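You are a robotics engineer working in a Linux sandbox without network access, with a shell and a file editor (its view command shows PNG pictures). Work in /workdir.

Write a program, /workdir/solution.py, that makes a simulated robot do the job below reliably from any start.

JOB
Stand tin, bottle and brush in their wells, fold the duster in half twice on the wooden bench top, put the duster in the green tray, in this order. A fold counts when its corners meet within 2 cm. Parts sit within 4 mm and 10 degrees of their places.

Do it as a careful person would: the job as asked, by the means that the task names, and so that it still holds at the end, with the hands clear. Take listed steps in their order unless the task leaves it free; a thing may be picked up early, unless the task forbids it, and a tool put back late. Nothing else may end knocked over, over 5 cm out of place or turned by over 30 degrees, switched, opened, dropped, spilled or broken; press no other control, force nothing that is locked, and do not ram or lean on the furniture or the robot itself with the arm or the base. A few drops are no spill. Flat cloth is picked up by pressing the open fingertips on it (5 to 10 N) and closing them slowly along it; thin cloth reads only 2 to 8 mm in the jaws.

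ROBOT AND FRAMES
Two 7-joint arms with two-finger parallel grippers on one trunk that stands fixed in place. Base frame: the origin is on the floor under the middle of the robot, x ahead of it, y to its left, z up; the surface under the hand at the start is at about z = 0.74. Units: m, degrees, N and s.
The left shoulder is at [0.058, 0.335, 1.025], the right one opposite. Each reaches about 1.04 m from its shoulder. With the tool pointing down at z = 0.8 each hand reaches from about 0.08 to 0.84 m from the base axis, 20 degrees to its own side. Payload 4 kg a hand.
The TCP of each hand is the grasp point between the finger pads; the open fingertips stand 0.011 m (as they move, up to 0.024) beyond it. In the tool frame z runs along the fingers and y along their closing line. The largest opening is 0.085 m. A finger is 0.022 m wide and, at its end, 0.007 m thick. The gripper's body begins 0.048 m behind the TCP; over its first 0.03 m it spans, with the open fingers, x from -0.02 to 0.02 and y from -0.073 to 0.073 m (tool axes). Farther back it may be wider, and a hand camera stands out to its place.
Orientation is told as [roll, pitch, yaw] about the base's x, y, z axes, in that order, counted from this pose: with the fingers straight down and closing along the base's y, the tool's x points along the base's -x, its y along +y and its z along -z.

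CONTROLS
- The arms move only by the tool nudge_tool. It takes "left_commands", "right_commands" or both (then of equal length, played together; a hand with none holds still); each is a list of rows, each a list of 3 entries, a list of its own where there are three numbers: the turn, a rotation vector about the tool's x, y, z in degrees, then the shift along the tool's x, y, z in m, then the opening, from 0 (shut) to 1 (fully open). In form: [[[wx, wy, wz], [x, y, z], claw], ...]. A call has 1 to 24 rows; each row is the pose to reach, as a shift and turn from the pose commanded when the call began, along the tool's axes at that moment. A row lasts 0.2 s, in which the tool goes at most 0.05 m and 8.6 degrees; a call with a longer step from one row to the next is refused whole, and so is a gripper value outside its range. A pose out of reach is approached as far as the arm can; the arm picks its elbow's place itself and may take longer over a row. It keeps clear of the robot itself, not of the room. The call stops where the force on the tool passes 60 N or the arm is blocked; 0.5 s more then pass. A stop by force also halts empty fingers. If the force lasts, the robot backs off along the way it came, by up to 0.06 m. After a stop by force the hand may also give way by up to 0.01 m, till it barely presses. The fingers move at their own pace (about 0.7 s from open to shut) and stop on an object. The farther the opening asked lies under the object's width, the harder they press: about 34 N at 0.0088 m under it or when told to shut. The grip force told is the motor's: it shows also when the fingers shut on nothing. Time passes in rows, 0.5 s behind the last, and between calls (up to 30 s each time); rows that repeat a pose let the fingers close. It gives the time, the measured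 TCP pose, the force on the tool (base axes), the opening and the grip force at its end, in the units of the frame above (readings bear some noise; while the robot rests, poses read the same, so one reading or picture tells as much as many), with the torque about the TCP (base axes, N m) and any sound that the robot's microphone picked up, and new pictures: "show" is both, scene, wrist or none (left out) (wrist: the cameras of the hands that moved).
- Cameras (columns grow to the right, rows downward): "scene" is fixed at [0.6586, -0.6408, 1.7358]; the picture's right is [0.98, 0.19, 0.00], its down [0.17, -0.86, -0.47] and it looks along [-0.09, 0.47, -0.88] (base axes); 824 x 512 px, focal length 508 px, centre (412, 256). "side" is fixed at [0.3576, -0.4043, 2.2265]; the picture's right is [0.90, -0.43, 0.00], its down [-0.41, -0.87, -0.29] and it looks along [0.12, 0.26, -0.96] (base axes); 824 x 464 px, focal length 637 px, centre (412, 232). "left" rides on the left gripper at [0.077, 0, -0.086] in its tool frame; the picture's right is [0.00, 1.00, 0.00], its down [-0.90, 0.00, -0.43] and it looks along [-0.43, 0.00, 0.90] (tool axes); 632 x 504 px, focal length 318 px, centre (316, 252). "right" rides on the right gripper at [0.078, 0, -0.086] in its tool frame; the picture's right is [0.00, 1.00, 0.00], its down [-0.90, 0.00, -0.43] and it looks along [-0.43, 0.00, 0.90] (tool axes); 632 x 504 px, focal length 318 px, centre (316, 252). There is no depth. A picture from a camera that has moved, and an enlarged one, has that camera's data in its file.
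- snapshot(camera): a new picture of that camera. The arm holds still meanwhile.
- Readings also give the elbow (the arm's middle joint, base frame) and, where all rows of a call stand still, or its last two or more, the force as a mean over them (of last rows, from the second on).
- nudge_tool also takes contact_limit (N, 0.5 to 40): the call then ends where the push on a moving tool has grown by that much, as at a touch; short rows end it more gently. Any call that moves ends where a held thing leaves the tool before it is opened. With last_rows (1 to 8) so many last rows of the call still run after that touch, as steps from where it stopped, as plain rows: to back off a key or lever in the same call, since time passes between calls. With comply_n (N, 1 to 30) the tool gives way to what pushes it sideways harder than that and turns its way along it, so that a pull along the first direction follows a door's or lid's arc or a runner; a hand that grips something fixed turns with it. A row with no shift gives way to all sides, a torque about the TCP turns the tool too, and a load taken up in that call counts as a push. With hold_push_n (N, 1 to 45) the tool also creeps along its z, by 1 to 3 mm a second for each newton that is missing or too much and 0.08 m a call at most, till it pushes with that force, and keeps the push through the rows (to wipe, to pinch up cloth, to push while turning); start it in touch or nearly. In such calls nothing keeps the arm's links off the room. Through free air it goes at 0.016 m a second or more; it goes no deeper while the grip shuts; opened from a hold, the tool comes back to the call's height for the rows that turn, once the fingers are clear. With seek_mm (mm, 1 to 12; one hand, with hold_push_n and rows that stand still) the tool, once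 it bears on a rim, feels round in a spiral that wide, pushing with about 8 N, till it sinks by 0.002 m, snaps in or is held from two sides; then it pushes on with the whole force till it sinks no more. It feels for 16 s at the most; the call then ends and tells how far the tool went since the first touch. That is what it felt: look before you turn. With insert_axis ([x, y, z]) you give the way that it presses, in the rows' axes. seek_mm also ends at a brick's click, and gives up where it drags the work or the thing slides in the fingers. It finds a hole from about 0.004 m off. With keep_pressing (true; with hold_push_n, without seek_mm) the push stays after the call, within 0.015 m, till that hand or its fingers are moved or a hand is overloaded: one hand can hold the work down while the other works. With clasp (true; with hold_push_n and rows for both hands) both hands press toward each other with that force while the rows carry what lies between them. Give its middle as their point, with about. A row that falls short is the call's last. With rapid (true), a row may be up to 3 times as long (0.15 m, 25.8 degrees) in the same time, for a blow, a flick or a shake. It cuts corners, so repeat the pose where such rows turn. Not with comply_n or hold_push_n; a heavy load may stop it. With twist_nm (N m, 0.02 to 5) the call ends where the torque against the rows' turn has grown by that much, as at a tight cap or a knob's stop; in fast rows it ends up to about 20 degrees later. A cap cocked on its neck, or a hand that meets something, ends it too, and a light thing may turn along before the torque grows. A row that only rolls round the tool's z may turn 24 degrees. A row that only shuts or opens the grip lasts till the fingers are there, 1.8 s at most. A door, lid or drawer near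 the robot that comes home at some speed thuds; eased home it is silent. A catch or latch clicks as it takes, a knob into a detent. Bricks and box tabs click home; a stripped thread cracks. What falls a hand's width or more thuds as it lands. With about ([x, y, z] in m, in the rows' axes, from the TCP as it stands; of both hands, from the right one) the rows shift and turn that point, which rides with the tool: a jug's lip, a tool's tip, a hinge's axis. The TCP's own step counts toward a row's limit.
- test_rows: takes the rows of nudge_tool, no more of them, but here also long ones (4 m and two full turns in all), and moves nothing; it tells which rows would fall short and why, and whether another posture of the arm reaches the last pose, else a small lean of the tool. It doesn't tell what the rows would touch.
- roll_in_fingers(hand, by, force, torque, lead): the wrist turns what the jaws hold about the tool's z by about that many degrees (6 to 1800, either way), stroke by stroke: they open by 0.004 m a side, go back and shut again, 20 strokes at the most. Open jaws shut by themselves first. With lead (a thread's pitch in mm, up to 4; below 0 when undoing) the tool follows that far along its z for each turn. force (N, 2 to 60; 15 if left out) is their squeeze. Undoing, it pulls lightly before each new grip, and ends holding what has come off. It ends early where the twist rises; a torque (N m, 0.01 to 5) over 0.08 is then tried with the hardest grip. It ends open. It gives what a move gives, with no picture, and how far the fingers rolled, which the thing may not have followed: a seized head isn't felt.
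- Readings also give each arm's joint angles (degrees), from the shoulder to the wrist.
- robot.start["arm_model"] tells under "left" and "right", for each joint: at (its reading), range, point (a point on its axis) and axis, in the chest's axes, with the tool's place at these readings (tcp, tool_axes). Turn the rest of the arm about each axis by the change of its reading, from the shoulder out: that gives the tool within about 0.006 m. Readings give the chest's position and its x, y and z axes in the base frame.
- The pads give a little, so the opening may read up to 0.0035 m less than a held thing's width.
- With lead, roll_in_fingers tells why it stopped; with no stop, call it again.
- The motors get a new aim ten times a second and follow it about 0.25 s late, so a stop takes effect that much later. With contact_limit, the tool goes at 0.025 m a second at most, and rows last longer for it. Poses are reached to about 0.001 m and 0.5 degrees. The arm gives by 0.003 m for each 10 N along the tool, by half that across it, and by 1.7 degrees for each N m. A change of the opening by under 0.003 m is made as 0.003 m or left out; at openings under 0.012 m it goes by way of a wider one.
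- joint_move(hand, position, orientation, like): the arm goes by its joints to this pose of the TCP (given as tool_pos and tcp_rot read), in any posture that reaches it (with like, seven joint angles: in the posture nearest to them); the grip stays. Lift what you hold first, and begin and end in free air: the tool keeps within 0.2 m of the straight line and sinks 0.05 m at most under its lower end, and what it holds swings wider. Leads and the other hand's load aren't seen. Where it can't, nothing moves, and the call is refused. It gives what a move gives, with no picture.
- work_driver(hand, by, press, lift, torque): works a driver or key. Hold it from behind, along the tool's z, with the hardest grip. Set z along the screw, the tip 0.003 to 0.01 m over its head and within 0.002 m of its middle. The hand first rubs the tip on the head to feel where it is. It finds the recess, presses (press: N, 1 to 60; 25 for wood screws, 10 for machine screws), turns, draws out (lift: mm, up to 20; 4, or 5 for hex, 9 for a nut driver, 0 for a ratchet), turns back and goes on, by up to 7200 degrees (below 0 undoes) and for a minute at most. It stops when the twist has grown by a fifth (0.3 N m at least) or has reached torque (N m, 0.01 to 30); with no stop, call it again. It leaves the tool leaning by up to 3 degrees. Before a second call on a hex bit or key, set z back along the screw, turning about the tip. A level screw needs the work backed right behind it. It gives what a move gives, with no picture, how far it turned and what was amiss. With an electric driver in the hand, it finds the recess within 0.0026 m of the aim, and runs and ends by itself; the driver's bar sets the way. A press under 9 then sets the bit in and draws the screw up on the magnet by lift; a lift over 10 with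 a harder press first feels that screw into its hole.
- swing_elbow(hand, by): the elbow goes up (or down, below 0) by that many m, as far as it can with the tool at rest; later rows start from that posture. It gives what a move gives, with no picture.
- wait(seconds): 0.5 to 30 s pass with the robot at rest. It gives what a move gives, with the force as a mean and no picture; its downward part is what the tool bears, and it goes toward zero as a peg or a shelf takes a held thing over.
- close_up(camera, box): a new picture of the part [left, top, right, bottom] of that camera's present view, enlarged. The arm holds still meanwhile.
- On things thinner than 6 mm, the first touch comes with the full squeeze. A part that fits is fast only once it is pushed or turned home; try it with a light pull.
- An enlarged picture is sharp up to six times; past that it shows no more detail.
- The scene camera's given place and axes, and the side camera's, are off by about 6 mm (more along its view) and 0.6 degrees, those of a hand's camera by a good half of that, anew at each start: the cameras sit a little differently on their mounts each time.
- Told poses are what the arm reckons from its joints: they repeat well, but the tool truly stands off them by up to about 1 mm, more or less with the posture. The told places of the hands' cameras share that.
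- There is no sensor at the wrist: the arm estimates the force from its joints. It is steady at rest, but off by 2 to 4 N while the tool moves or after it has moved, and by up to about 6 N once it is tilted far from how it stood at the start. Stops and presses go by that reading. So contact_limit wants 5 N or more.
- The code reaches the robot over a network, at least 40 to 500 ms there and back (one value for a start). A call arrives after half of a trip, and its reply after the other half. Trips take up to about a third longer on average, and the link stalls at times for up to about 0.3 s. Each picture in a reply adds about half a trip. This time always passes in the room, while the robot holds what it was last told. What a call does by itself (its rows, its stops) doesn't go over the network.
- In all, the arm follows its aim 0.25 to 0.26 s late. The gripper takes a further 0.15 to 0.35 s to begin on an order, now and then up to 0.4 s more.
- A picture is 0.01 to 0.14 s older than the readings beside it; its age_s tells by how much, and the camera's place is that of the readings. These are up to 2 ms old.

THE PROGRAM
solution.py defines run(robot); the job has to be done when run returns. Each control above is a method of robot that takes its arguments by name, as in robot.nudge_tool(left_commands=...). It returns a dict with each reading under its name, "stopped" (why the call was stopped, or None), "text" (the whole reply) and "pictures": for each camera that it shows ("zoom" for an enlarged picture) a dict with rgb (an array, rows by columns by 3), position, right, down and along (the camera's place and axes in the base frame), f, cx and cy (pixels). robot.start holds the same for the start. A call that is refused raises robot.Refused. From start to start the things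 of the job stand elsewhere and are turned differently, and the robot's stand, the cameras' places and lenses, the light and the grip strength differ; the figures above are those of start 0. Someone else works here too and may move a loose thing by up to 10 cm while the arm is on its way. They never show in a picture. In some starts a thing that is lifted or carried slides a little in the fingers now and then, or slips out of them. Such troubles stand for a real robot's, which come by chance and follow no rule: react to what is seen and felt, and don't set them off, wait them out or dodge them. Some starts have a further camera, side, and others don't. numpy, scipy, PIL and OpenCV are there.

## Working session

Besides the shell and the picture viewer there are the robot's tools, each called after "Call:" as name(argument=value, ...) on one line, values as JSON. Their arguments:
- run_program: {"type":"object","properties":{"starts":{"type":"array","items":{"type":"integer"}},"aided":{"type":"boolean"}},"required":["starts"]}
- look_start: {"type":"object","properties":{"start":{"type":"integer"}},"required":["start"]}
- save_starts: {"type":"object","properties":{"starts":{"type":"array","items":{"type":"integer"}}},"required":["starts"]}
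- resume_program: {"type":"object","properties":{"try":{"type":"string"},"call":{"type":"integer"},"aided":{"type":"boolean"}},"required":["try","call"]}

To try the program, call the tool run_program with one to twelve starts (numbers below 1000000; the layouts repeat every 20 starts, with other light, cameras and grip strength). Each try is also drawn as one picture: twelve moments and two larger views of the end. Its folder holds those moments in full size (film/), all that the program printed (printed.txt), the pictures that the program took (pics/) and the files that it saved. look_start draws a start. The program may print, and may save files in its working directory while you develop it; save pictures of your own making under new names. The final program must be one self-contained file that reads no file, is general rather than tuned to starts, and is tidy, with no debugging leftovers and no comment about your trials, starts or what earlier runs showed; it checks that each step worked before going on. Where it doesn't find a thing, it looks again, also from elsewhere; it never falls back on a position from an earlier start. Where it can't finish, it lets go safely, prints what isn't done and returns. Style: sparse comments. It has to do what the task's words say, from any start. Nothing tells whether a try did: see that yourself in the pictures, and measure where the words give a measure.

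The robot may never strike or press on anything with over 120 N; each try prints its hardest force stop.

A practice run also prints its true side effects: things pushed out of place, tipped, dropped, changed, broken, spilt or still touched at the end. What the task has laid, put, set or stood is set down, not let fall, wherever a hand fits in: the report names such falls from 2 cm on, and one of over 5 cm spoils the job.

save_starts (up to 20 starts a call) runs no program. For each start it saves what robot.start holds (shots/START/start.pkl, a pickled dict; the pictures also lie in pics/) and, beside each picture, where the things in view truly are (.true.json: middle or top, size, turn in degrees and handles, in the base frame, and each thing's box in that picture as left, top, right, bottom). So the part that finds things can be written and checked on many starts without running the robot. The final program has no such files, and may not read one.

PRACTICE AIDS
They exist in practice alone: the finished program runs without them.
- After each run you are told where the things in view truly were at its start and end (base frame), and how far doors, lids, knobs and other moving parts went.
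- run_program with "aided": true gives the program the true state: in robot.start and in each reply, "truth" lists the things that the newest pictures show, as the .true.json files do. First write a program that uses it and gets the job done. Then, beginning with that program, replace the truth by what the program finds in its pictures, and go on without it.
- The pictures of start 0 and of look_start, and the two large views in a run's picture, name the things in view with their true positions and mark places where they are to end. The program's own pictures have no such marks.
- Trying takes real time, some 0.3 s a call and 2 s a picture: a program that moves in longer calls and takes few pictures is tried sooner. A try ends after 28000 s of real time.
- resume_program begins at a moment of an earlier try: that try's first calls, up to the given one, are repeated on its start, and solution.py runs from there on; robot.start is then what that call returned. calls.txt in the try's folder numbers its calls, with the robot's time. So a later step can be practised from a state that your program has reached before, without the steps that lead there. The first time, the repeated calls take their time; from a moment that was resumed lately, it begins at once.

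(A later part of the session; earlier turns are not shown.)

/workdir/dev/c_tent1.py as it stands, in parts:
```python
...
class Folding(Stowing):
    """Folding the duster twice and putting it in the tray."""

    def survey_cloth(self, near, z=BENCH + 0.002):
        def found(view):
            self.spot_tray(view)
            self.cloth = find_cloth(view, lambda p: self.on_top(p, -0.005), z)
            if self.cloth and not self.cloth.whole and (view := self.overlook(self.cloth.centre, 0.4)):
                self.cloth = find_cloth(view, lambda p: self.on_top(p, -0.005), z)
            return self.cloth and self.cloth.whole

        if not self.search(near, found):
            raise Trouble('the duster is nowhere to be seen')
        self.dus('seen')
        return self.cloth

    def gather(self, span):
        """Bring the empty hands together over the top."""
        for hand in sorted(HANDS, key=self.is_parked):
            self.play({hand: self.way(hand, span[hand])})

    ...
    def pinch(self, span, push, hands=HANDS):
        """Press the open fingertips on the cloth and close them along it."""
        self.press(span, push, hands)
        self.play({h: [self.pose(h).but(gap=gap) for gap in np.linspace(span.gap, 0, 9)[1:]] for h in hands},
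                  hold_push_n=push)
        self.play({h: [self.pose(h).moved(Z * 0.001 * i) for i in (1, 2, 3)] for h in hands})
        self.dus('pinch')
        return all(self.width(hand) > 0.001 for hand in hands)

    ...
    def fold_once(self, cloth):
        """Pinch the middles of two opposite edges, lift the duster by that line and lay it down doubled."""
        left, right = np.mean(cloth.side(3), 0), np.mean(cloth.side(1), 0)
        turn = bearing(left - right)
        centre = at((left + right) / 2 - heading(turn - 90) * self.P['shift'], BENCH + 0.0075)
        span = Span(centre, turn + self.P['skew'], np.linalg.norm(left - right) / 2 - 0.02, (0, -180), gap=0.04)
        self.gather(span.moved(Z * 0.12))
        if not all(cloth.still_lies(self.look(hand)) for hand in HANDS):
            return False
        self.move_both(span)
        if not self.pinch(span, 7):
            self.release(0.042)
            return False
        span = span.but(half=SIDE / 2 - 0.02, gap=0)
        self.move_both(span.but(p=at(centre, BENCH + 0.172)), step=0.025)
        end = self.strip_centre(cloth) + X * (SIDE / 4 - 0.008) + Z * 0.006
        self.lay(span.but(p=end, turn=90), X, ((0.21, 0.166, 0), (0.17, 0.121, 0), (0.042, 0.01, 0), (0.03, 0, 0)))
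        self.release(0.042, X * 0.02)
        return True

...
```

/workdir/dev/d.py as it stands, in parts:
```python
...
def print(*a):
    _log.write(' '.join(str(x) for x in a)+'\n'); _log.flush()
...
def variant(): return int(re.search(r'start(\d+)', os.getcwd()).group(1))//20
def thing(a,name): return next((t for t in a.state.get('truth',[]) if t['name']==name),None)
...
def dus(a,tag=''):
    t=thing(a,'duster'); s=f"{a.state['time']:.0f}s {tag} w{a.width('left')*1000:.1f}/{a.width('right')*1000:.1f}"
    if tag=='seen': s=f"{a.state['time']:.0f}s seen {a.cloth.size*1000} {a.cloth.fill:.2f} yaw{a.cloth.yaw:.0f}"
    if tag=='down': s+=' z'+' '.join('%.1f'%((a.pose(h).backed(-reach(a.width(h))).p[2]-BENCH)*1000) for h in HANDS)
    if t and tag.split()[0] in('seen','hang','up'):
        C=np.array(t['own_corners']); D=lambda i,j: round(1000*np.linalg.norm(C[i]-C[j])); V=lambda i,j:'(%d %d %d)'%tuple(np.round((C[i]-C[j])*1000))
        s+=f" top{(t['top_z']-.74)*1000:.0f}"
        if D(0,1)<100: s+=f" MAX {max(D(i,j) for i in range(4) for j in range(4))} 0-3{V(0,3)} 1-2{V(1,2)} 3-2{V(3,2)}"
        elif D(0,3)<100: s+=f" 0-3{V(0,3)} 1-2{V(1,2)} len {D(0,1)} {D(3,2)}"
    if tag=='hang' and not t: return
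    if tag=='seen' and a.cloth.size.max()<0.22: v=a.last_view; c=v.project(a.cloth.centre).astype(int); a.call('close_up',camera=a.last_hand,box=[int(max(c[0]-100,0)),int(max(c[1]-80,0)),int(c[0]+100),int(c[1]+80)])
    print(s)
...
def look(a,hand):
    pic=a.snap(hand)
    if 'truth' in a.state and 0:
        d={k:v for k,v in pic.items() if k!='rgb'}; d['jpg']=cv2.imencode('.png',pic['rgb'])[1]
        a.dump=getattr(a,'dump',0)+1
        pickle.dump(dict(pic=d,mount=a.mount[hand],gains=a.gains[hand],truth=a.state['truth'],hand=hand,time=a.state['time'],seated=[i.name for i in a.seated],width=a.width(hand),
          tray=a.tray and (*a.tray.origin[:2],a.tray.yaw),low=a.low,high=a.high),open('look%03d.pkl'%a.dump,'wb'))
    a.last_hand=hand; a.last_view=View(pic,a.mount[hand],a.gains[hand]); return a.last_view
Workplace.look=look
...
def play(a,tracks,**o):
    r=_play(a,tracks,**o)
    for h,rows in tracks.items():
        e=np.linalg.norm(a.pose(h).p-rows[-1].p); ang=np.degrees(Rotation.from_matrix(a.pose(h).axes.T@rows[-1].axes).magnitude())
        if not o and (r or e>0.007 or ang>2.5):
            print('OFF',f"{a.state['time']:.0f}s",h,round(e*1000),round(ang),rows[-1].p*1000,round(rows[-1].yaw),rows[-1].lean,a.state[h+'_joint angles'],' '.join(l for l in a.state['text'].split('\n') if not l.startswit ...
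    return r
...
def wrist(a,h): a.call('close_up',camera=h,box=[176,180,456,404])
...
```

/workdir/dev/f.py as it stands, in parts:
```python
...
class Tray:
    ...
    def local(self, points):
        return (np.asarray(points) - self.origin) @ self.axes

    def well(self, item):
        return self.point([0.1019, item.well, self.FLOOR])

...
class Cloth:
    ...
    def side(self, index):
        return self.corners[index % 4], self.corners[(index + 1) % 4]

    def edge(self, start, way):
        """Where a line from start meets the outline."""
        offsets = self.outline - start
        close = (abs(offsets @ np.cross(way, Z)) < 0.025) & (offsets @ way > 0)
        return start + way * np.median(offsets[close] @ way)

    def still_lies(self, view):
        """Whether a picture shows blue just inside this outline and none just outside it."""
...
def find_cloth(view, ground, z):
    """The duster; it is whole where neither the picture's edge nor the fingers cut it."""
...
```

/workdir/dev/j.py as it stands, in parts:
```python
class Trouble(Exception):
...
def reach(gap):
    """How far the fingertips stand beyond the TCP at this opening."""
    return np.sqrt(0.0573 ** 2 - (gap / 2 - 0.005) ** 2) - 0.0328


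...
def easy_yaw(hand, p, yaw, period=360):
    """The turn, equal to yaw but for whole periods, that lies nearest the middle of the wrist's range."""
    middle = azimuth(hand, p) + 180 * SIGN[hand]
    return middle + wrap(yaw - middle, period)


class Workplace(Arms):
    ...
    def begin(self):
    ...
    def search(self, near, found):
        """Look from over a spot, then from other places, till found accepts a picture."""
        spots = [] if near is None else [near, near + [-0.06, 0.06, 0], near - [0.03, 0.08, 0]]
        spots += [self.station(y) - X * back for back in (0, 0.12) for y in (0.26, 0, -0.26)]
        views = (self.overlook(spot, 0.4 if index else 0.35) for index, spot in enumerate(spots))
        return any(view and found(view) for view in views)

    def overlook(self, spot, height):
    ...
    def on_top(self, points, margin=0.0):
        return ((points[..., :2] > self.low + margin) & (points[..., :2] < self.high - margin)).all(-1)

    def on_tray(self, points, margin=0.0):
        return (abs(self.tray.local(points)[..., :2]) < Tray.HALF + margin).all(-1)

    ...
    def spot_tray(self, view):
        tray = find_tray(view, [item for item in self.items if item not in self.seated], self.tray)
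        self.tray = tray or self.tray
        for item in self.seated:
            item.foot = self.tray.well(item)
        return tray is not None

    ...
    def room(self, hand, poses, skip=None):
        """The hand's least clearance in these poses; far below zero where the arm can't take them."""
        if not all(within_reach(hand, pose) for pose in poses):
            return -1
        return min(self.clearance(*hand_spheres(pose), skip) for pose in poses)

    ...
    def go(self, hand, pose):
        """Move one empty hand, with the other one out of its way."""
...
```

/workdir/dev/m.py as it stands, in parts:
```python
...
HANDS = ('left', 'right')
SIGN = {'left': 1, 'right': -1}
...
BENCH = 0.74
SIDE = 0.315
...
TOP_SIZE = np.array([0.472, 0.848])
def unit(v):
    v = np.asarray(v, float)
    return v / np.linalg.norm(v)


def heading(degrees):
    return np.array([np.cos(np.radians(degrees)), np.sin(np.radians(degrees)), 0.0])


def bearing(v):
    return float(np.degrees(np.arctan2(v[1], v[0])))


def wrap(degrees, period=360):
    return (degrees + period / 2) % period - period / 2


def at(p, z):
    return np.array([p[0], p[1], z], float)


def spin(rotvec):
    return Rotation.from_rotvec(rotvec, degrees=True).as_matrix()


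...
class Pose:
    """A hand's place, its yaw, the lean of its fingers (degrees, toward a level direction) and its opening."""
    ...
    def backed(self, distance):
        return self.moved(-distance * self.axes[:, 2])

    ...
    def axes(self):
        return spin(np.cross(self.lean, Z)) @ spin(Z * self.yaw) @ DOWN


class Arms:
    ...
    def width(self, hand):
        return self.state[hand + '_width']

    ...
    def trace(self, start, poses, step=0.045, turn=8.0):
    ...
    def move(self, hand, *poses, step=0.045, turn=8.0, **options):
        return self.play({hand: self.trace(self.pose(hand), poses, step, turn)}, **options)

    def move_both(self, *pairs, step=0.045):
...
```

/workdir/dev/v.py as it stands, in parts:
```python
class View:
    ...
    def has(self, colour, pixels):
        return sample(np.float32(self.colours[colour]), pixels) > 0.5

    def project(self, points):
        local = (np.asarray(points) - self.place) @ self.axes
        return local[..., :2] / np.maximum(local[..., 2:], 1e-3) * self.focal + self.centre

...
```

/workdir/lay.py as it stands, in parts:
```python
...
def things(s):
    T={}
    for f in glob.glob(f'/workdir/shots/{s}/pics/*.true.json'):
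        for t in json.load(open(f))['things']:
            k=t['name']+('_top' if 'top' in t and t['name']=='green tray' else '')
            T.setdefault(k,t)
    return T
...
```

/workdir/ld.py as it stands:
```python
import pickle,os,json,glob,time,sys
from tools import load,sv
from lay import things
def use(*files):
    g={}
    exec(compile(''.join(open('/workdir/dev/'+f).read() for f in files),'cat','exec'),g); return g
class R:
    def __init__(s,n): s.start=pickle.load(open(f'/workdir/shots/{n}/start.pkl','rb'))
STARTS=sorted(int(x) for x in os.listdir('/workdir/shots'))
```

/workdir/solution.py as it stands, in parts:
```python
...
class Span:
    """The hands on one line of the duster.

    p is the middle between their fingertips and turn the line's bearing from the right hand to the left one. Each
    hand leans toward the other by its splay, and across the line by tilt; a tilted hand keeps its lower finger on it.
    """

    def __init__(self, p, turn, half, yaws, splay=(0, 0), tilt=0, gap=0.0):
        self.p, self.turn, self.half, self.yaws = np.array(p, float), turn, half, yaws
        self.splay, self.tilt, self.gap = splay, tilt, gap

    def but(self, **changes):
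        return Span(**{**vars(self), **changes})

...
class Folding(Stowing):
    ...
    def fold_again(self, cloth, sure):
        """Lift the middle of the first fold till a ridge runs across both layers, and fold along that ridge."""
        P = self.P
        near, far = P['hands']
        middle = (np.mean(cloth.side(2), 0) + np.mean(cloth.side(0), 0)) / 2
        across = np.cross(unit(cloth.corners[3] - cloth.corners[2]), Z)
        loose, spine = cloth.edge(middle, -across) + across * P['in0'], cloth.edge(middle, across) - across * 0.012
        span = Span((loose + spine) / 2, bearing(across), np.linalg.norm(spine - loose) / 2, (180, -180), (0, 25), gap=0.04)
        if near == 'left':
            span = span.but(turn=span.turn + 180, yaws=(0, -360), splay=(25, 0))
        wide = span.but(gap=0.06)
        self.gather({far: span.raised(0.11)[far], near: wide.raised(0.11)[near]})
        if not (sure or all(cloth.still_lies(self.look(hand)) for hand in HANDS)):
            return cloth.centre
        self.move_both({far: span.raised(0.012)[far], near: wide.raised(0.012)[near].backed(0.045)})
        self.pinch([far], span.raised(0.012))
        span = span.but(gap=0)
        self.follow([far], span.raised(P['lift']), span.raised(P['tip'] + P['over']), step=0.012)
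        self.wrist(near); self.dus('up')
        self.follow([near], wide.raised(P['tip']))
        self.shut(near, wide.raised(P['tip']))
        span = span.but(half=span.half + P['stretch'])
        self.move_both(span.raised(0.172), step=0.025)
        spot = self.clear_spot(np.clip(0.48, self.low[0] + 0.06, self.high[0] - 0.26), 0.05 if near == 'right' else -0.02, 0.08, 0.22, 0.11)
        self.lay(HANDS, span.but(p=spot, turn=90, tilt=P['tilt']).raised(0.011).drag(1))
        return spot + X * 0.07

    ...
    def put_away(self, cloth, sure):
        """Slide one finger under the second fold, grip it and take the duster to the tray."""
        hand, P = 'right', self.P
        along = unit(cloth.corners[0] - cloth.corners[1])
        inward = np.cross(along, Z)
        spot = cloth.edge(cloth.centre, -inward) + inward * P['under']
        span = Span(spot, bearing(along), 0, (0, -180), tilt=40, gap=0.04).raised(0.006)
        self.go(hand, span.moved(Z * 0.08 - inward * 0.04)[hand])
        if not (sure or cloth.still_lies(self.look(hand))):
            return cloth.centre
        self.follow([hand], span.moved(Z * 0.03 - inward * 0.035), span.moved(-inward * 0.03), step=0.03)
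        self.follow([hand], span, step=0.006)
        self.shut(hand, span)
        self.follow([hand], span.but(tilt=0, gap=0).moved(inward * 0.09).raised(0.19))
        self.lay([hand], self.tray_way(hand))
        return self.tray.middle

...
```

View /workdir/v/m.png

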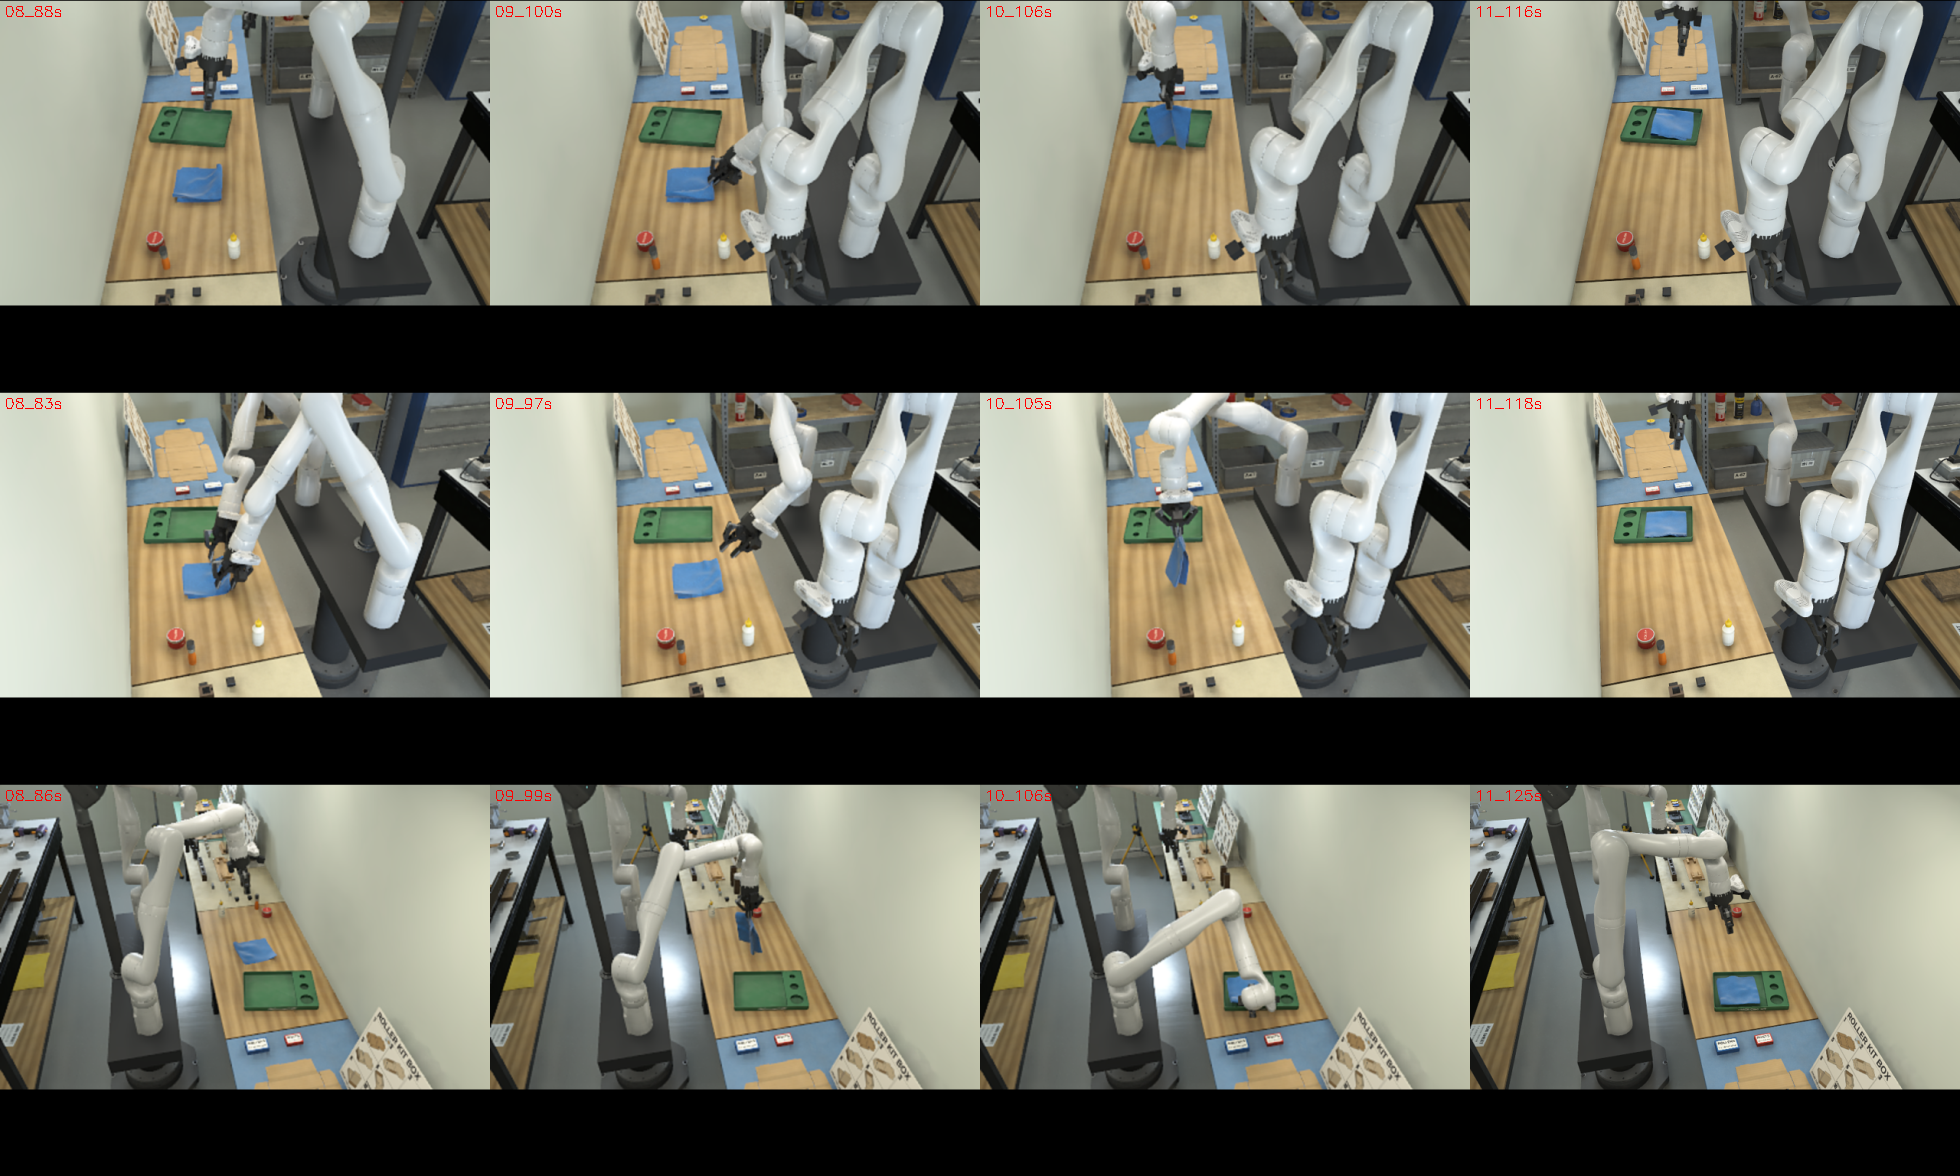

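```bash
cd /workdir; cp dev/c.py dev/c_tent2.py; cat > dev/c.py <<'E'


class Span:
    """The hands on one line of the duster.

    p is the middle between their fingertips and turn the line's bearing from the right hand to the left one. Each
    hand leans toward the other by its splay, and ahead by its tilt; a tilted hand keeps its lower finger on the line.
    """

    def __init__(self, p, turn, half, yaws, splay=(0, 0), tilt=(0, 0), gap=0.0):
        self.p, self.turn, self.half, self.yaws = np.array(p, float), turn, half, yaws
        self.splay, self.tilt, self.gap = splay, np.array(tilt) * np.ones(2), gap

    def but(self, **changes):
        return Span(**{**vars(self), **changes})

    def moved(self, shift):
        return self.but(p=self.p + shift)

    def raised(self, height):
        return self.but(p=at(self.p, BENCH + height))

    @property
    def ahead(self):
        return heading(self.turn + 90)

    def __getitem__(self, hand):
        index, outward = HANDS.index(hand), heading(self.turn) * SIGN[hand]
        pose = Pose(self.p + outward * self.half, self.turn + self.yaws[index],
                    self.ahead * self.tilt[index] - outward * self.splay[index], self.gap)
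        closing = pose.axes[:, 1] * np.sign(pose.axes[:, 1] @ self.ahead)
        return pose.backed(reach(self.gap)).moved(closing * self.gap / 2 * min(self.tilt[index] / 20, 1))

    def drag(self, run=0.21):
        """The way down to this line that draws the hanging duster flat ahead of it."""
        track = (run, 0.163, 0), (run - 0.04, 0.118, 0.3), (0.042, 0.01, 1), (0.028, 0, 1), (0, 0, 1)
        return [self.but(tilt=self.tilt * share).moved(self.ahead * far + Z * high) for far, high, share in track]


class Folding(Stowing):
    """Folding the duster twice and putting it in the tray."""

    def survey_cloth(self, near, z=BENCH + 0.002):
        def found(view):
            self.spot_tray(view)
            self.cloth = find_cloth(view, lambda p: self.on_top(p, -0.005), z)
            if self.cloth and not self.cloth.whole and (view := self.overlook(self.cloth.centre, 0.4)):
                self.cloth = find_cloth(view, lambda p: self.on_top(p, -0.005), z)
            return self.cloth and self.cloth.whole

        if not self.search(near, found):
            raise Trouble('the duster is nowhere to be seen')
        self.dus('seen')
        return self.cloth

    def follow(self, hands, *spans, step=0.02):
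        if len(hands) == 2:
            return self.move_both(*spans, step=step)
        return self.move(hands[0], *(span[hands[0]] for span in spans), step=step)

    def room_along(self, hands, way):
        """The least clearance of the hands on a way and as they let go at its end."""
        end = way[-1].but(gap=0.036)
        return min(self.room(h, [span[h] for span in way] + [end[h], end[h].backed(0.045)]) for h in hands)

    def gather(self, span):
        """Bring the empty hands together over the top."""
        for hand in sorted(HANDS, key=self.is_parked):
            self.play({hand: self.way(hand, span[hand])})

    def has_cloth(self, hands):
        return all(0.0012 < self.width(hand) < 0.012 for hand in hands)

    def pinch(self, hands, span):
        """Press the open fingertips on the cloth and close them along it."""
        self.play({h: [span[h].backed(-0.0017 * i) for i in (1, 2, 3)] for h in hands}, hold_push_n=7.5)
        self.play({h: [self.pose(h).but(gap=gap) for gap in np.linspace(span.gap, 0, 7)[1:]] for h in hands},
                  hold_push_n=7.5)
        self.play({h: [self.pose(h).moved(Z * 0.001 * i) for i in (1, 2, 3)] for h in hands})
        self.dus('pinch')
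        return self.has_cloth(hands)

    def shut(self, hand, span):
        self.play({hand: [span.but(gap=gap)[hand] for gap in np.linspace(span.gap, 0, 7)[1:]] + [span.but(gap=0)[hand]]})
        self.dus('shut')
        return self.has_cloth([hand])

    def lay(self, hands, way, smooth=0.0):
        lost = self.follow(hands, way[0], step=0.025)
        self.dus('hang')
        lost = lost or self.follow(hands, *way[1:])
        if lost: print('LOST', lost)
        self.dus('up')
        end = way[-1].but(gap=0.036)
        self.follow(hands, end.but(gap=0.013), end.but(gap=0.026), end)
        if smooth:
            self.dus('up')
            self.play({h: [end[h].moved(-Z * 0.001)] * 2 for h in hands}, hold_push_n=4)
            self.play({h: [self.pose(h).moved(-end.ahead * smooth * share) for share in (0.3, 0.6, 1)] for h in hands}, hold_push_n=4)
        away = {h: end[h].backed(0.045) if end.tilt.any() else end[h].moved(Z * 0.05 - end.ahead * 0.02) for h in hands}
        self.play({h: self.trace(self.pose(h), [pose], 0.015) + self.trace(pose, [pose.moved(Z * 0.05)]) for h, pose in away.items()})

    def is_bare(self, span, beyond, half):
        """Whether the top is bare over a rectangle that starts at a span's line."""
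        grid = np.stack(np.meshgrid(np.linspace(-half, half, 7), np.linspace(0, beyond, 7), 0), -1).reshape(-1, 3)
        points = span.p + grid @ spin(Z * span.turn).T
        return self.on_top(points, 0.005).all() and not self.on_tray(points, 0.025).any()

    def fold_once(self, cloth, sure):
        """Pinch the middles of two opposite edges, lift the duster by that line and lay it down doubled."""
        left, right = np.mean(cloth.side(3), 0), np.mean(cloth.side(1), 0)
        span = Span((left + right) / 2, bearing(left - right), np.linalg.norm(left - right) / 2 - 0.02, (0, -180), gap=0.04)
        self.gather(span.raised(0.13))
        if not (sure or all(cloth.still_lies(self.look(hand)) for hand in HANDS)):
            return cloth.centre
        self.move_both(span.raised(0.0075))
        self.pinch(HANDS, span.raised(0.0075))
        span = span.but(half=SIDE / 2 - 0.02, gap=0)
        self.move_both(span.raised(0.172), step=0.025)
        x = np.clip(0.55, self.low[0] + 0.22, self.high[0] - 0.17)
        ends = (span.but(p=[x, y, BENCH + 0.006], turn=90) for y in np.arange(-0.2, 0.3, 0.01))
        end = max(ends, key=lambda end: self.is_bare(end, 0.2, 0.165) - abs(end.p[1] - 0.04))
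        self.lay(HANDS, end.drag(), self.P['smooth'])
        return end.p + end.ahead * SIDE / 4

    def ends(self, hand, point, way):
        """How far the duster reaches to either side of a point on it."""
        view, offsets = self.look(hand), np.arange(-0.19, 0.19, 0.001)
        blue = view.has('blue', view.project(at(point, BENCH + 0.002) + offsets[:, None] * way)[None])[0]
        return offsets[blue][[0, -1]] if blue.any() else np.zeros(2)

    def entry(self):
        """The bearing, as near as may be to the right, at which the duster can be drawn in over a bare wall."""
        return min((wrap(self.tray.yaw + side) for side in (0, 90, -90)), key=lambda way: abs(wrap(way + 90)))

    def packet_way(self, span):
        """Where to lay the twice folded duster: before the tray, in line with its way in."""
        entry = self.entry() if abs(self.entry() + 90) < 55 else -90
        wanted, options = self.tray.middle - heading(entry) * 0.2, []
        for x, y, turn in product(np.arange(-0.15, 0.16, 0.03), (0, 0.03, 0.06, 0.1, 0.14, 0.2), range(-30, 31, 10)):
            end = span.but(p=wanted + [x, y, 0], turn=turn).raised(0.011)
            if self.is_bare(end.moved(-end.ahead * 0.06), 0.27, 0.09):
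                options.append((0.1 * np.hypot(x, y) + 2e-4 * abs(turn - entry - 90), end))
        best = (-np.inf, None)
        for cost, end in sorted(options, key=lambda option: option[0])[:60]:
            for tilt in ((15, self.P['tilt']), (15, 20), (5, 20)):
                if best[0] < 0.015 - cost + 3e-4 * sum(tilt):
                    way = end.but(tilt=tilt).drag()
                    merit = min(self.room_along(HANDS, way), 0.015) - cost + 3e-4 * sum(tilt)
                    best = max(best, (merit, way), key=lambda option: option[0])
        end = best[1][-1]
        print('packet', round(best[0], 4), (end.p - wanted) * 1000, end.turn, end.tilt, round(entry))
        return best[1]

    def fold_again(self, cloth, sure):
        """Lift the middle of the first fold till a ridge runs across both layers, and fold along that ridge."""
        P = self.P
        middle = (np.mean(cloth.side(2), 0) + np.mean(cloth.side(0), 0)) / 2
        across = np.cross(unit(cloth.corners[3] - cloth.corners[2]), Z)
        loose, spine = cloth.edge(middle, -across) + across * P['in0'], cloth.edge(middle, across) - across * 0.012
        span = Span((loose + spine) / 2, bearing(across), np.linalg.norm(spine - loose) / 2, (180, -180), (0, 25), gap=0.04)
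        wide = span.but(gap=0.06).raised(P['tip'])
        self.gather({'left': span.raised(0.11)['left'], 'right': wide['right'].backed(0.11)})
        if not (sure or all(cloth.still_lies(self.look(hand)) for hand in HANDS)):
            return cloth.centre
        self.move_both({'left': span.raised(0.012)['left'], 'right': wide['right'].backed(0.055)})
        flat = self.ends('right', loose + across * 0.02, span.ahead)
        self.pinch(['left'], span.raised(0.012))
        span, height = span.but(gap=0), 0.06
        for _ in range(4):
            self.follow(['left'], span.raised(height), step=0.012)
            drawn = self.ends('right', loose + across * 0.02, span.ahead) - flat
            missing = P['take'] - (drawn[0] - drawn[1])
            print('flat', flat * 1000, 'drawn', drawn * 1000, round(height * 1000))
            if missing < 0.004:
                break
            height += min(missing * 0.7, 0.015)
        self.follow(['left'], span.raised(P['tip'] + P['over']), step=0.012)
        self.wrist('right'); self.dus('up')
        wide = wide.moved(span.ahead * (drawn + flat).mean())
        self.follow(['right'], wide)
        self.shut('right', wide)
        span = span.but(half=span.half + P['stretch'])
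        self.move_both(span.raised(0.172), step=0.025)
        way = self.packet_way(span)
        self.lay(HANDS, way)
        return way[-1].p + way[-1].ahead * SIDE / 4

    def tray_end(self, entry, tilt, yaw):
        return Span(self.tray.middle + heading(entry) * 0.067 + Z * 0.009, entry + 90, 0, (yaw, yaw), tilt=tilt)

    def drawn_way(self, span, tilt):
        """The way on which the duster trails behind the hand, over the tray's wall and in."""
        end = self.tray_end(self.entry(), tilt, span.yaws[1])
        outside = np.clip((span.p - end.p) @ end.ahead - 0.05, 0.14, 0.22)
        points = np.r_[np.linspace(span.p, end.p + end.ahead * outside, 8)[1:],
                       np.linspace(end.p + end.ahead * outside, end.p + end.ahead * 0.015, 12)[1:]]
        way, tail = [span.moved(span.ahead * 0.003).raised(self.P['high'])], span.p + span.ahead * 0.09
        for point, share in zip(points, np.linspace(0, 1, len(points)) ** 2):
            tail = point + unit(at(tail - point, 0)) * 0.09
            turn = wrap(bearing(tail - point) - 90) * (1 - share) + end.turn * share
            way.append(span.but(p=point, turn=turn, tilt=span.tilt + (tilt - span.tilt) * share).raised(self.P['high']))
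        return way + [end]

    def hung_way(self, span, side, flip, tilt):
        """The way on which the duster is lifted clear and laid in the tray."""
        end = self.tray_end(self.tray.yaw + side, tilt, 0)
        way = end.but(yaws=(easy_yaw('right', end.p, end.turn + flip) - end.turn,) * 2).drag()
        return [span.but(tilt=0).moved(span.ahead * 0.09).raised(0.19), way[0].moved(Z * 0.02)] + way[1:]

    def tray_way(self, span):
        tilts = (32, 24, 16, 8, 0)
        if abs(self.entry() + 90) < 55 and not self.P.get('hang'):
            ways = [self.drawn_way(span, tilt) for tilt in tilts]
        else:
            ways = [self.hung_way(span, *how) for how in product((0, 90, -90), (0, 180), tilts)]
        way = max(ways, key=lambda way: min(self.room_along(['right'], way), 0.01) + 2e-4 * way[-1].tilt[1])
        print('tray way', len(way), way[-1].tilt, round(self.room_along(['right'], way), 4))
        return way

    def put_away(self, cloth, sure):
        """Slide one finger under the second fold, grip it and take the duster to the tray."""
        hand, P = 'right', self.P
        along = unit(cloth.corners[2] - cloth.corners[1])
        inward = np.cross(Z, along)
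        spot = cloth.edge(cloth.centre, -inward) + inward * P['under']
        span = Span(spot, bearing(along), 0, (0, -180), tilt=40, gap=0.04).raised(0.006)
        self.go(hand, span.moved(Z * 0.08 - inward * 0.04)[hand])
        if not (sure or cloth.still_lies(self.look(hand))):
            return cloth.centre
        self.follow([hand], span.moved(Z * 0.03 - inward * 0.035), span.moved(-inward * 0.028), step=0.03)
        self.follow([hand], span, step=0.006)
        self.shut(hand, span)
        self.lay([hand], self.tray_way(span.but(gap=0)))
        return self.tray.middle

    def duster(self):
        spot = self.cloth.centre if self.cloth else None
        for step, z in ((self.fold_once, 0.002), (self.fold_again, 0.002), (self.put_away, 0.005)):
            spot = step(self.survey_cloth(spot, BENCH + z), True)
        cloth = self.survey_cloth(spot, BENCH + 0.009)
        print('in tray', self.tray.local(cloth.corners)[:, :2].ravel() * 1000)
E
cat > dev/r5.py <<'E'
def run(robot):
    a=Folding(robot); k=variant()%6
    a.P=dict(in0=0.018,stretch=0.001,tilt=35,take=0.042,tip=0.014,over=0.002,under=0.009,smooth=0.006,high=0.045)
    V=[{},dict(take=0.036,tip=0.011,smooth=0.008),dict(take=0.046,tip=0.018,smooth=0.004),dict(in0=0.028,high=0.06),dict(take=0.046,tip=0.008,under=0.013),dict(in0=0.04,smooth=0.008,under=0.013)][k]; a.P.update(V); print(V)
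    try:
        a.begin()
        a.duster()
    except Exception: print(traceback.format_exc())
E
python3 - <<'E'
s=open('/workdir/dev/d.py').read()
s=s.replace("    t=thing(a,'duster'); s=f","    t=thing(a,'duster') or (tag=='seen' and getattr(a,'ld',None)); s=f")
s=s.replace("    a.last_hand=hand;","    a.ld=thing(a,'duster'); a.last_hand=hand;")
open('/workdir/dev/d.py','w').write(s)
E
./mk.sh dev/m.py dev/v.py dev/f.py dev/j.py dev/c.py dev/d.py dev/r5.py; python3 lay.py | cut -c1-62; cat > t19.py <<'E'
from ld import *
import numpy as np
g=use('m.py','v.py','f.py','j.py','c.py'); globals().update(g)
np.set_printoptions(precision=1,suppress=True,linewidth=200)
for s in range(20):
    T=things(s); a=Folding(R(s)); b=np.array(T['wooden bench top']['top'][:2]); a.low,a.high=b-TOP_SIZE/2,b+TOP_SIZE/2
    t=T['green tray']; a.tray=Tray(*t['centre'][:2],t['yaw']); a.P=dict(tilt=35,high=0.045)
    for it in a.items: it.foot=a.tray.well(it)
    span=Span([0.5,0,0.9],0,0.066,(180,-180),(0,25)); t0=time.time()
    print(s,t['yaw'],end=' ')
    try:
        way=a.packet_way(span); e=way[-1]
        sc=Span(e.p,e.turn,0,(0,-180),tilt=40,gap=0.04).raised(0.006)
        print('     at',e.p*1000,'scoop room',round(a.room('right',[sc['right'],sc.moved(-sc.ahead*0.028)['right'],sc.moved(Z*0.03-sc.ahead*0.035)['right'],sc.moved(Z*0.08-sc.ahead*0.04)['right']]),4),end=' ')
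        a.tray_way(sc.but(gap=0))
    except Exception as x: print('ERR',x)
    if time.time()-t0>2: print('slow',time.time()-t0)
E
python3 t19.py
```

```text
 0 bench 0.61 -0.07 tray 0.65 -0.28    2 dus 0.59 0.01| (0.59 
 1 bench 0.46 -0.03 tray 0.47 -0.29  -12 dus 0.44 0.06| (0.59 
 2 bench 0.46 -0.07 tray 0.46 -0.29  175 dus 0.44 0.01| (0.62 
 3 bench 0.56 -0.03 tray 0.58 -0.29  -12 dus 0.51 0.08| (0.65 
 4 bench 0.56 -0.03 tray 0.57 -0.29  -13 dus 0.54 0.06| (0.64 
 5 bench 0.46 0.07 tray 0.56 -0.17  -87 dus 0.45 0.21| (0.54 0
 6 bench 0.56 -0.03 tray 0.60 -0.27   81 dus 0.54 0.06| (0.72 
 7 bench 0.51 0.07 tray 0.50 -0.21   28 dus 0.49 0.16| (0.67 0
 8 bench 0.46 0.03 tray 0.44 -0.25   33 dus 0.44 0.11| (0.62 0
 9 bench 0.51 -0.12 tray 0.50 -0.37   17 dus 0.49 -0.04| (0.58
10 bench 0.51 0.03 tray 0.51 -0.24 -115 dus 0.49 0.11| (0.60 0
11 bench 0.56 0.03 tray 0.59 -0.26  -25 dus 0.54 0.11| (0.74 0
12 bench 0.56 -0.03 tray 0.58 -0.26  -11 dus 0.55 0.07| (0.67 
13 bench 0.56 -0.03 tray 0.57 -0.30   78 dus 0.53 0.09| (0.67 
14 bench 0.46 -0.07 tray 0.50 -0.32    3 dus 0.42 0.02| (0.57 
15 bench 0.46 0.03 tray 0.42 -0.21   16 dus 0.42 0.10| (0.65 0
16 bench 0.56 -0.12 tray 0.56 -0.40   -7 dus 0.52 -0.06| (0.48
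17 bench 0.56 -0.03 tray 0.53 -0.28  -21 dus 0.54 0.06| (0.54 
18 bench 0.56 -0.07 tray 0.59 -0.33  150 dus 0.54 0.01| (0.76 
19 bench 0.56 -0.03 tray 0.52 -0.29    8 dus 0.52 0.05| (0.74 
0 2.0 packet 0.0211 [-60.  60.   7.] 0 [15. 35.] -88
     at [541.  -23.5 751. ] scoop room 0.106 tray way 20 [32. 32.] 0.0235
1 -12.0 packet 0.0189 [30. 30.  7.] 0 [15. 20.] -102
     at [500.5 -57.1 751. ] scoop room 0.0415 tray way 20 [32. 32.] 0.0311
2 175.0 packet 0.0208 [-30.  30.   7.] 20 [15. 35.] -95
     at [482.3 -67.2 751. ] scoop room 0.0667 tray way 20 [32. 32.] 0.0536
3 -12.0 packet 0.0229 [-30.  60.   7.] -10 [15. 35.] -102
     at [549.5 -31.1 751. ] scoop room 0.085 tray way 20 [32. 32.] 0.0242
4 -13.0 packet 0.0227 [-30.  60.   7.] -10 [15. 35.] -103
     at [544.  -28.1 751. ] scoop room 0.0848 tray way 20 [32. 32.] 0.024
5 -87.0 packet 0.0234 [-60.   0.   7.] 0 [15. 35.] -87
     at [483.4  65.7 751. ] scoop room 0.1006 tray way 20 [0. 0.] 0.0017
6 81.0 packet 0.0183 [-60. 100.   7.] 0 [15. 35.] -90
     at [537.7  -5.5 751. ] scoop room 0.0045 tray way 6 [8. 8.] 0.0415
7 28.0 packet 0.0188 [90. 60.  7.] 30 [15. 35.] -62
     at [464.8  10.8 751. ] scoop room 0.0053 tray way 20 [24. 24.] 0.0146
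8 33.0 packet 0.0114 [150. 100.   7.] 30 [15. 35.] -57
     at [449.5  -8.1 751. ] scoop room 0.0023 tray way 20 [32. 32.] -1
9 17.0 packet 0.0157 [ 60. 100.   7.] 30 [15. 35.] -73
     at [466.3 -94.4 751. ] scoop room -1 tray way 20 [32. 32.] -1
10 -115.0 packet 0.0165 [-60.  60.   7.] 0 [15. 35.] -115
     at [546.4  33.5 751. ] scoop room 0.0876 tray way 20 [0. 0.] 0.0017
11 -25.0 packet 0.0162 [-90.  60.   7.] -10 [15. 35.] -115
     at [551.3  -2.8 751. ] scoop room 0.1151 tray way 20 [32. 32.] 0.0198
12 -11.0 packet 0.0256 [-30.  30.   7.] -10 [15. 35.] -101
     at [546.9 -25.  751. ] scoop room 0.0645 tray way 20 [32. 32.] 0.0244
13 78.0 packet 0.0176 [-30. 100.   7.] 10 [15. 35.] -90
     at [528.7 -38.1 751. ] scoop room 0.0083 tray way 6 [24. 24.] 0.0362
14 3.0 packet 0.0224 [30. 30.  7.] 20 [15. 35.] -87
     at [476.6 -91.4 751. ] scoop room 0.0428 tray way 20 [24. 24.] 0.028
15 16.0 packet 0.0141 [30. 60.  7.] -30 [15. 35.] -74
     at [352.4  34.2 751. ] scoop room -1 tray way 20 [32. 32.] -1
16 -7.0 packet -0.9856 [0. 0. 7.] -10 [15. 35.] -97
     at [ 544.7 -191.6  751. ] scoop room 0.0288 tray way 20 [32. 32.] 0.0315
17 -21.0 packet 0.0215 [-60.  30.   7.] -30 [15. 35.] -111
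     at [507.3 -47.9 751. ] scoop room 0.1052 tray way 20 [32. 32.] 0.0221
18 150.0 packet -0.004 [-150.  140.    7.] 0 [ 5. 20.] -120
     at [573.6 -37.8 751. ] scoop room 0.0509 tray way 20 [32. 32.] -1
19 8.0 packet 0.0209 [60. 30.  7.] 20 [15. 35.] -82
     at [509.6 -66.5 751. ] scoop room 0.0271 tray way 20 [24. 24.] 0.0214
```

```bash
cd /workdir && ls -la . dev && wc -l dev/*.py solution.py && cat mk.sh lg.sh
```

```text
.:
total 244
drwxr-xr-x   9 agent agent  4096 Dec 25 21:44 .
drwxr-xr-x  22 root  root   4096 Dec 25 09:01 ..
drwxr-xr-x   2 agent agent  4096 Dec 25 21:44 __pycache__
-rw-r--r--   1 agent agent  9096 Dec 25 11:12 bundle.pkl
drwxr-xr-x   2 agent agent  4096 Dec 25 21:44 dev
-rw-r--r--   1 agent agent   379 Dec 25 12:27 ds.py
-rw-r--r--   1 agent agent   943 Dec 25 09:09 dump.py
-rw-r--r--   1 agent agent  1097 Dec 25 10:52 lay.py
-rw-r--r--   1 agent agent   366 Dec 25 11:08 ld.py
-rwxr-xr-x   1 agent agent   239 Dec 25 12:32 lg.sh
-rwxr-xr-x   1 agent agent    83 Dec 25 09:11 mk.sh
-rw-r--r--   1 agent agent   889 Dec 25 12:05 mkres.py
-rw-r--r--   1 agent agent   712 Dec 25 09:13 mont.py
-rw-r--r--   1 agent agent  6853 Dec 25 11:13 mounts.pkl
-rw-r--r--   1 agent agent   342 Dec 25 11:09 pad0.pkl
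drwxr-xr-x   2 agent agent  4096 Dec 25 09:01 pics
-rwxr-xr-x   1 agent agent   324 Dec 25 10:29 rep.sh
-rwxr-xr-x   1 agent agent   369 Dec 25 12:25 rr.sh
drwxr-xr-x 115 agent agent  4096 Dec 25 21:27 runs
drwxr-xr-x  42 agent agent  4096 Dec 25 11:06 shots
-rwxr-xr-x   1 agent agent   184 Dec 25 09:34 show.sh
-rw-r--r--   1 agent agent 61429 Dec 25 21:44 solution.py
drwxr-xr-x   3 agent agent  4096 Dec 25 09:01 start0
-rw-r--r--   1 agent agent  1538 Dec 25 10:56 t1.py
-rw-r--r--   1 agent agent  1744 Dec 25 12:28 t10.py
-rw-r--r--   1 agent agent   756 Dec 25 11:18 t11.py
-rw-r--r--   1 agent agent  1041 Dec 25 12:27 t12.py
-rw-r--r--   1 agent agent   727 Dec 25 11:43 t13.py
-rw-r--r--   1 agent agent   965 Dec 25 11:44 t14.py
-rw-r--r--   1 agent agent  1378 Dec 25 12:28 t15.py
-rw-r--r--   1 agent agent  1349 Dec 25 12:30 t16.py
-rw-r--r--   1 agent agent  1422 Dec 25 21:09 t17.py
-rw-r--r--   1 agent agent   715 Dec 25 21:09 t18.py
-rw-r--r--   1 agent agent   998 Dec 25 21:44 t19.py
-rw-r--r--   1 agent agent  1021 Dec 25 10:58 t2.py
-rw-r--r--   1 agent agent   793 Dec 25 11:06 t3.py
-rw-r--r--   1 agent agent   969 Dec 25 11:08 t4.py
-rw-r--r--   1 agent agent  2800 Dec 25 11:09 t5.py
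-rw-r--r--   1 agent agent   620 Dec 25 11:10 t6.py
-rw-r--r--   1 agent agent  2941 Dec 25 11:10 t7.py
-rw-r--r--   1 agent agent   961 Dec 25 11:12 t8.py
-rw-r--r--   1 agent agent  1631 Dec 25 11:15 t9.py
-rw-r--r--   1 agent agent   838 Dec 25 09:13 tools.py
drwxr-xr-x   2 agent agent  4096 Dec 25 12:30 v

dev:
total 228
drwxr-xr-x 2 agent agent  4096 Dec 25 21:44 .
drwxr-xr-x 9 agent agent  4096 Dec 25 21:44 ..
-rw-r--r-- 1 agent agent  5124 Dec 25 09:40 base.py
-rw-r--r-- 1 agent agent 13228 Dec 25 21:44 c.py
-rw-r--r-- 1 agent agent 10295 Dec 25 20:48 c_corner.py
-rw-r--r-- 1 agent agent 10372 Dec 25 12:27 c_old.py
-rw-r--r-- 1 agent agent  8562 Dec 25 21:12 c_tent0.py
-rw-r--r-- 1 agent agent  7548 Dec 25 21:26 c_tent1.py
-rw-r--r-- 1 agent agent  9624 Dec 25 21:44 c_tent2.py
-rw-r--r-- 1 agent agent  3863 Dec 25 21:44 d.py
-rw-r--r-- 1 agent agent  1237 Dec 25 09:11 e1.py
-rw-r--r-- 1 agent agent  2117 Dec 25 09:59 e10.py
-rw-r--r-- 1 agent agent  2230 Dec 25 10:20 e11.py
-rw-r--r-- 1 agent agent  1480 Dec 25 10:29 e12.py
-rw-r--r-- 1 agent agent  1587 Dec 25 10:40 e13.py
-rw-r--r-- 1 agent agent  1132 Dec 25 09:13 e2.py
-rw-r--r-- 1 agent agent  1882 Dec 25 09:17 e3.py
-rw-r--r-- 1 agent agent  1901 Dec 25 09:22 e4.py
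-rw-r--r-- 1 agent agent  1761 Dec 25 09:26 e5.py
-rw-r--r-- 1 agent agent  1336 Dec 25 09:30 e6.py
-rw-r--r-- 1 agent agent   984 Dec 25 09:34 e7.py
-rw-r--r-- 1 agent agent   878 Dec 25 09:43 e8.py
-rw-r--r-- 1 agent agent  1274 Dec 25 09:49 e9.py
-rw-r--r-- 1 agent agent 13007 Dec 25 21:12 f.py
-rw-r--r-- 1 agent agent 20019 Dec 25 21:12 j.py
-rw-r--r-- 1 agent agent  5056 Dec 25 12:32 m.py
-rw-r--r-- 1 agent agent   379 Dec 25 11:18 r1.py
-rw-r--r-- 1 agent agent   320 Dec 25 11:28 r2.py
-rw-r--r-- 1 agent agent  1645 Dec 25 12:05 r3.py
-rw-r--r-- 1 agent agent   403 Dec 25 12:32 r4.py
-rw-r--r-- 1 agent agent   488 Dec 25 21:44 r5.py
-rw-r--r-- 1 agent agent  1430 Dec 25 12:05 res.py
-rw-r--r-- 1 agent agent  5768 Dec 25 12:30 v.py
-rw-r--r-- 1 agent agent  6069 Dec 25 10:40 x.py
   113 dev/base.py
   242 dev/c.py
   183 dev/c_corner.py
   185 dev/c_old.py
   162 dev/c_tent0.py
   145 dev/c_tent1.py
   178 dev/c_tent2.py
    59 dev/d.py
    25 dev/e1.py
    38 dev/e10.py
    39 dev/e11.py
    28 dev/e12.py
    30 dev/e13.py
    19 dev/e2.py
    41 dev/e3.py
    39 dev/e4.py
    40 dev/e5.py
    27 dev/e6.py
    23 dev/e7.py
    17 dev/e8.py
    26 dev/e9.py
   249 dev/f.py
   403 dev/j.py
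   144 dev/m.py
     8 dev/r1.py
     8 dev/r2.py
    22 dev/r3.py
     9 dev/r4.py
     8 dev/r5.py
     9 dev/res.py
   121 dev/v.py
   119 dev/x.py
  1226 solution.py
  3985 total
#!/bin/bash
cd /workdir; cat "$@" > solution.py; python3 -m py_compile solution.py
#!/bin/bash
# logs of the newest run
cd /workdir; date; n=$(ls runs | tail -1 | cut -d_ -f1)
for d in $(ls -d runs/${n}_start* | sort -t t -k3 -n); do echo == $d; grep -v -e '^  ' -e '^$' -e Traceback "${@}" $d/log.txt | cut -c1-420; done
```

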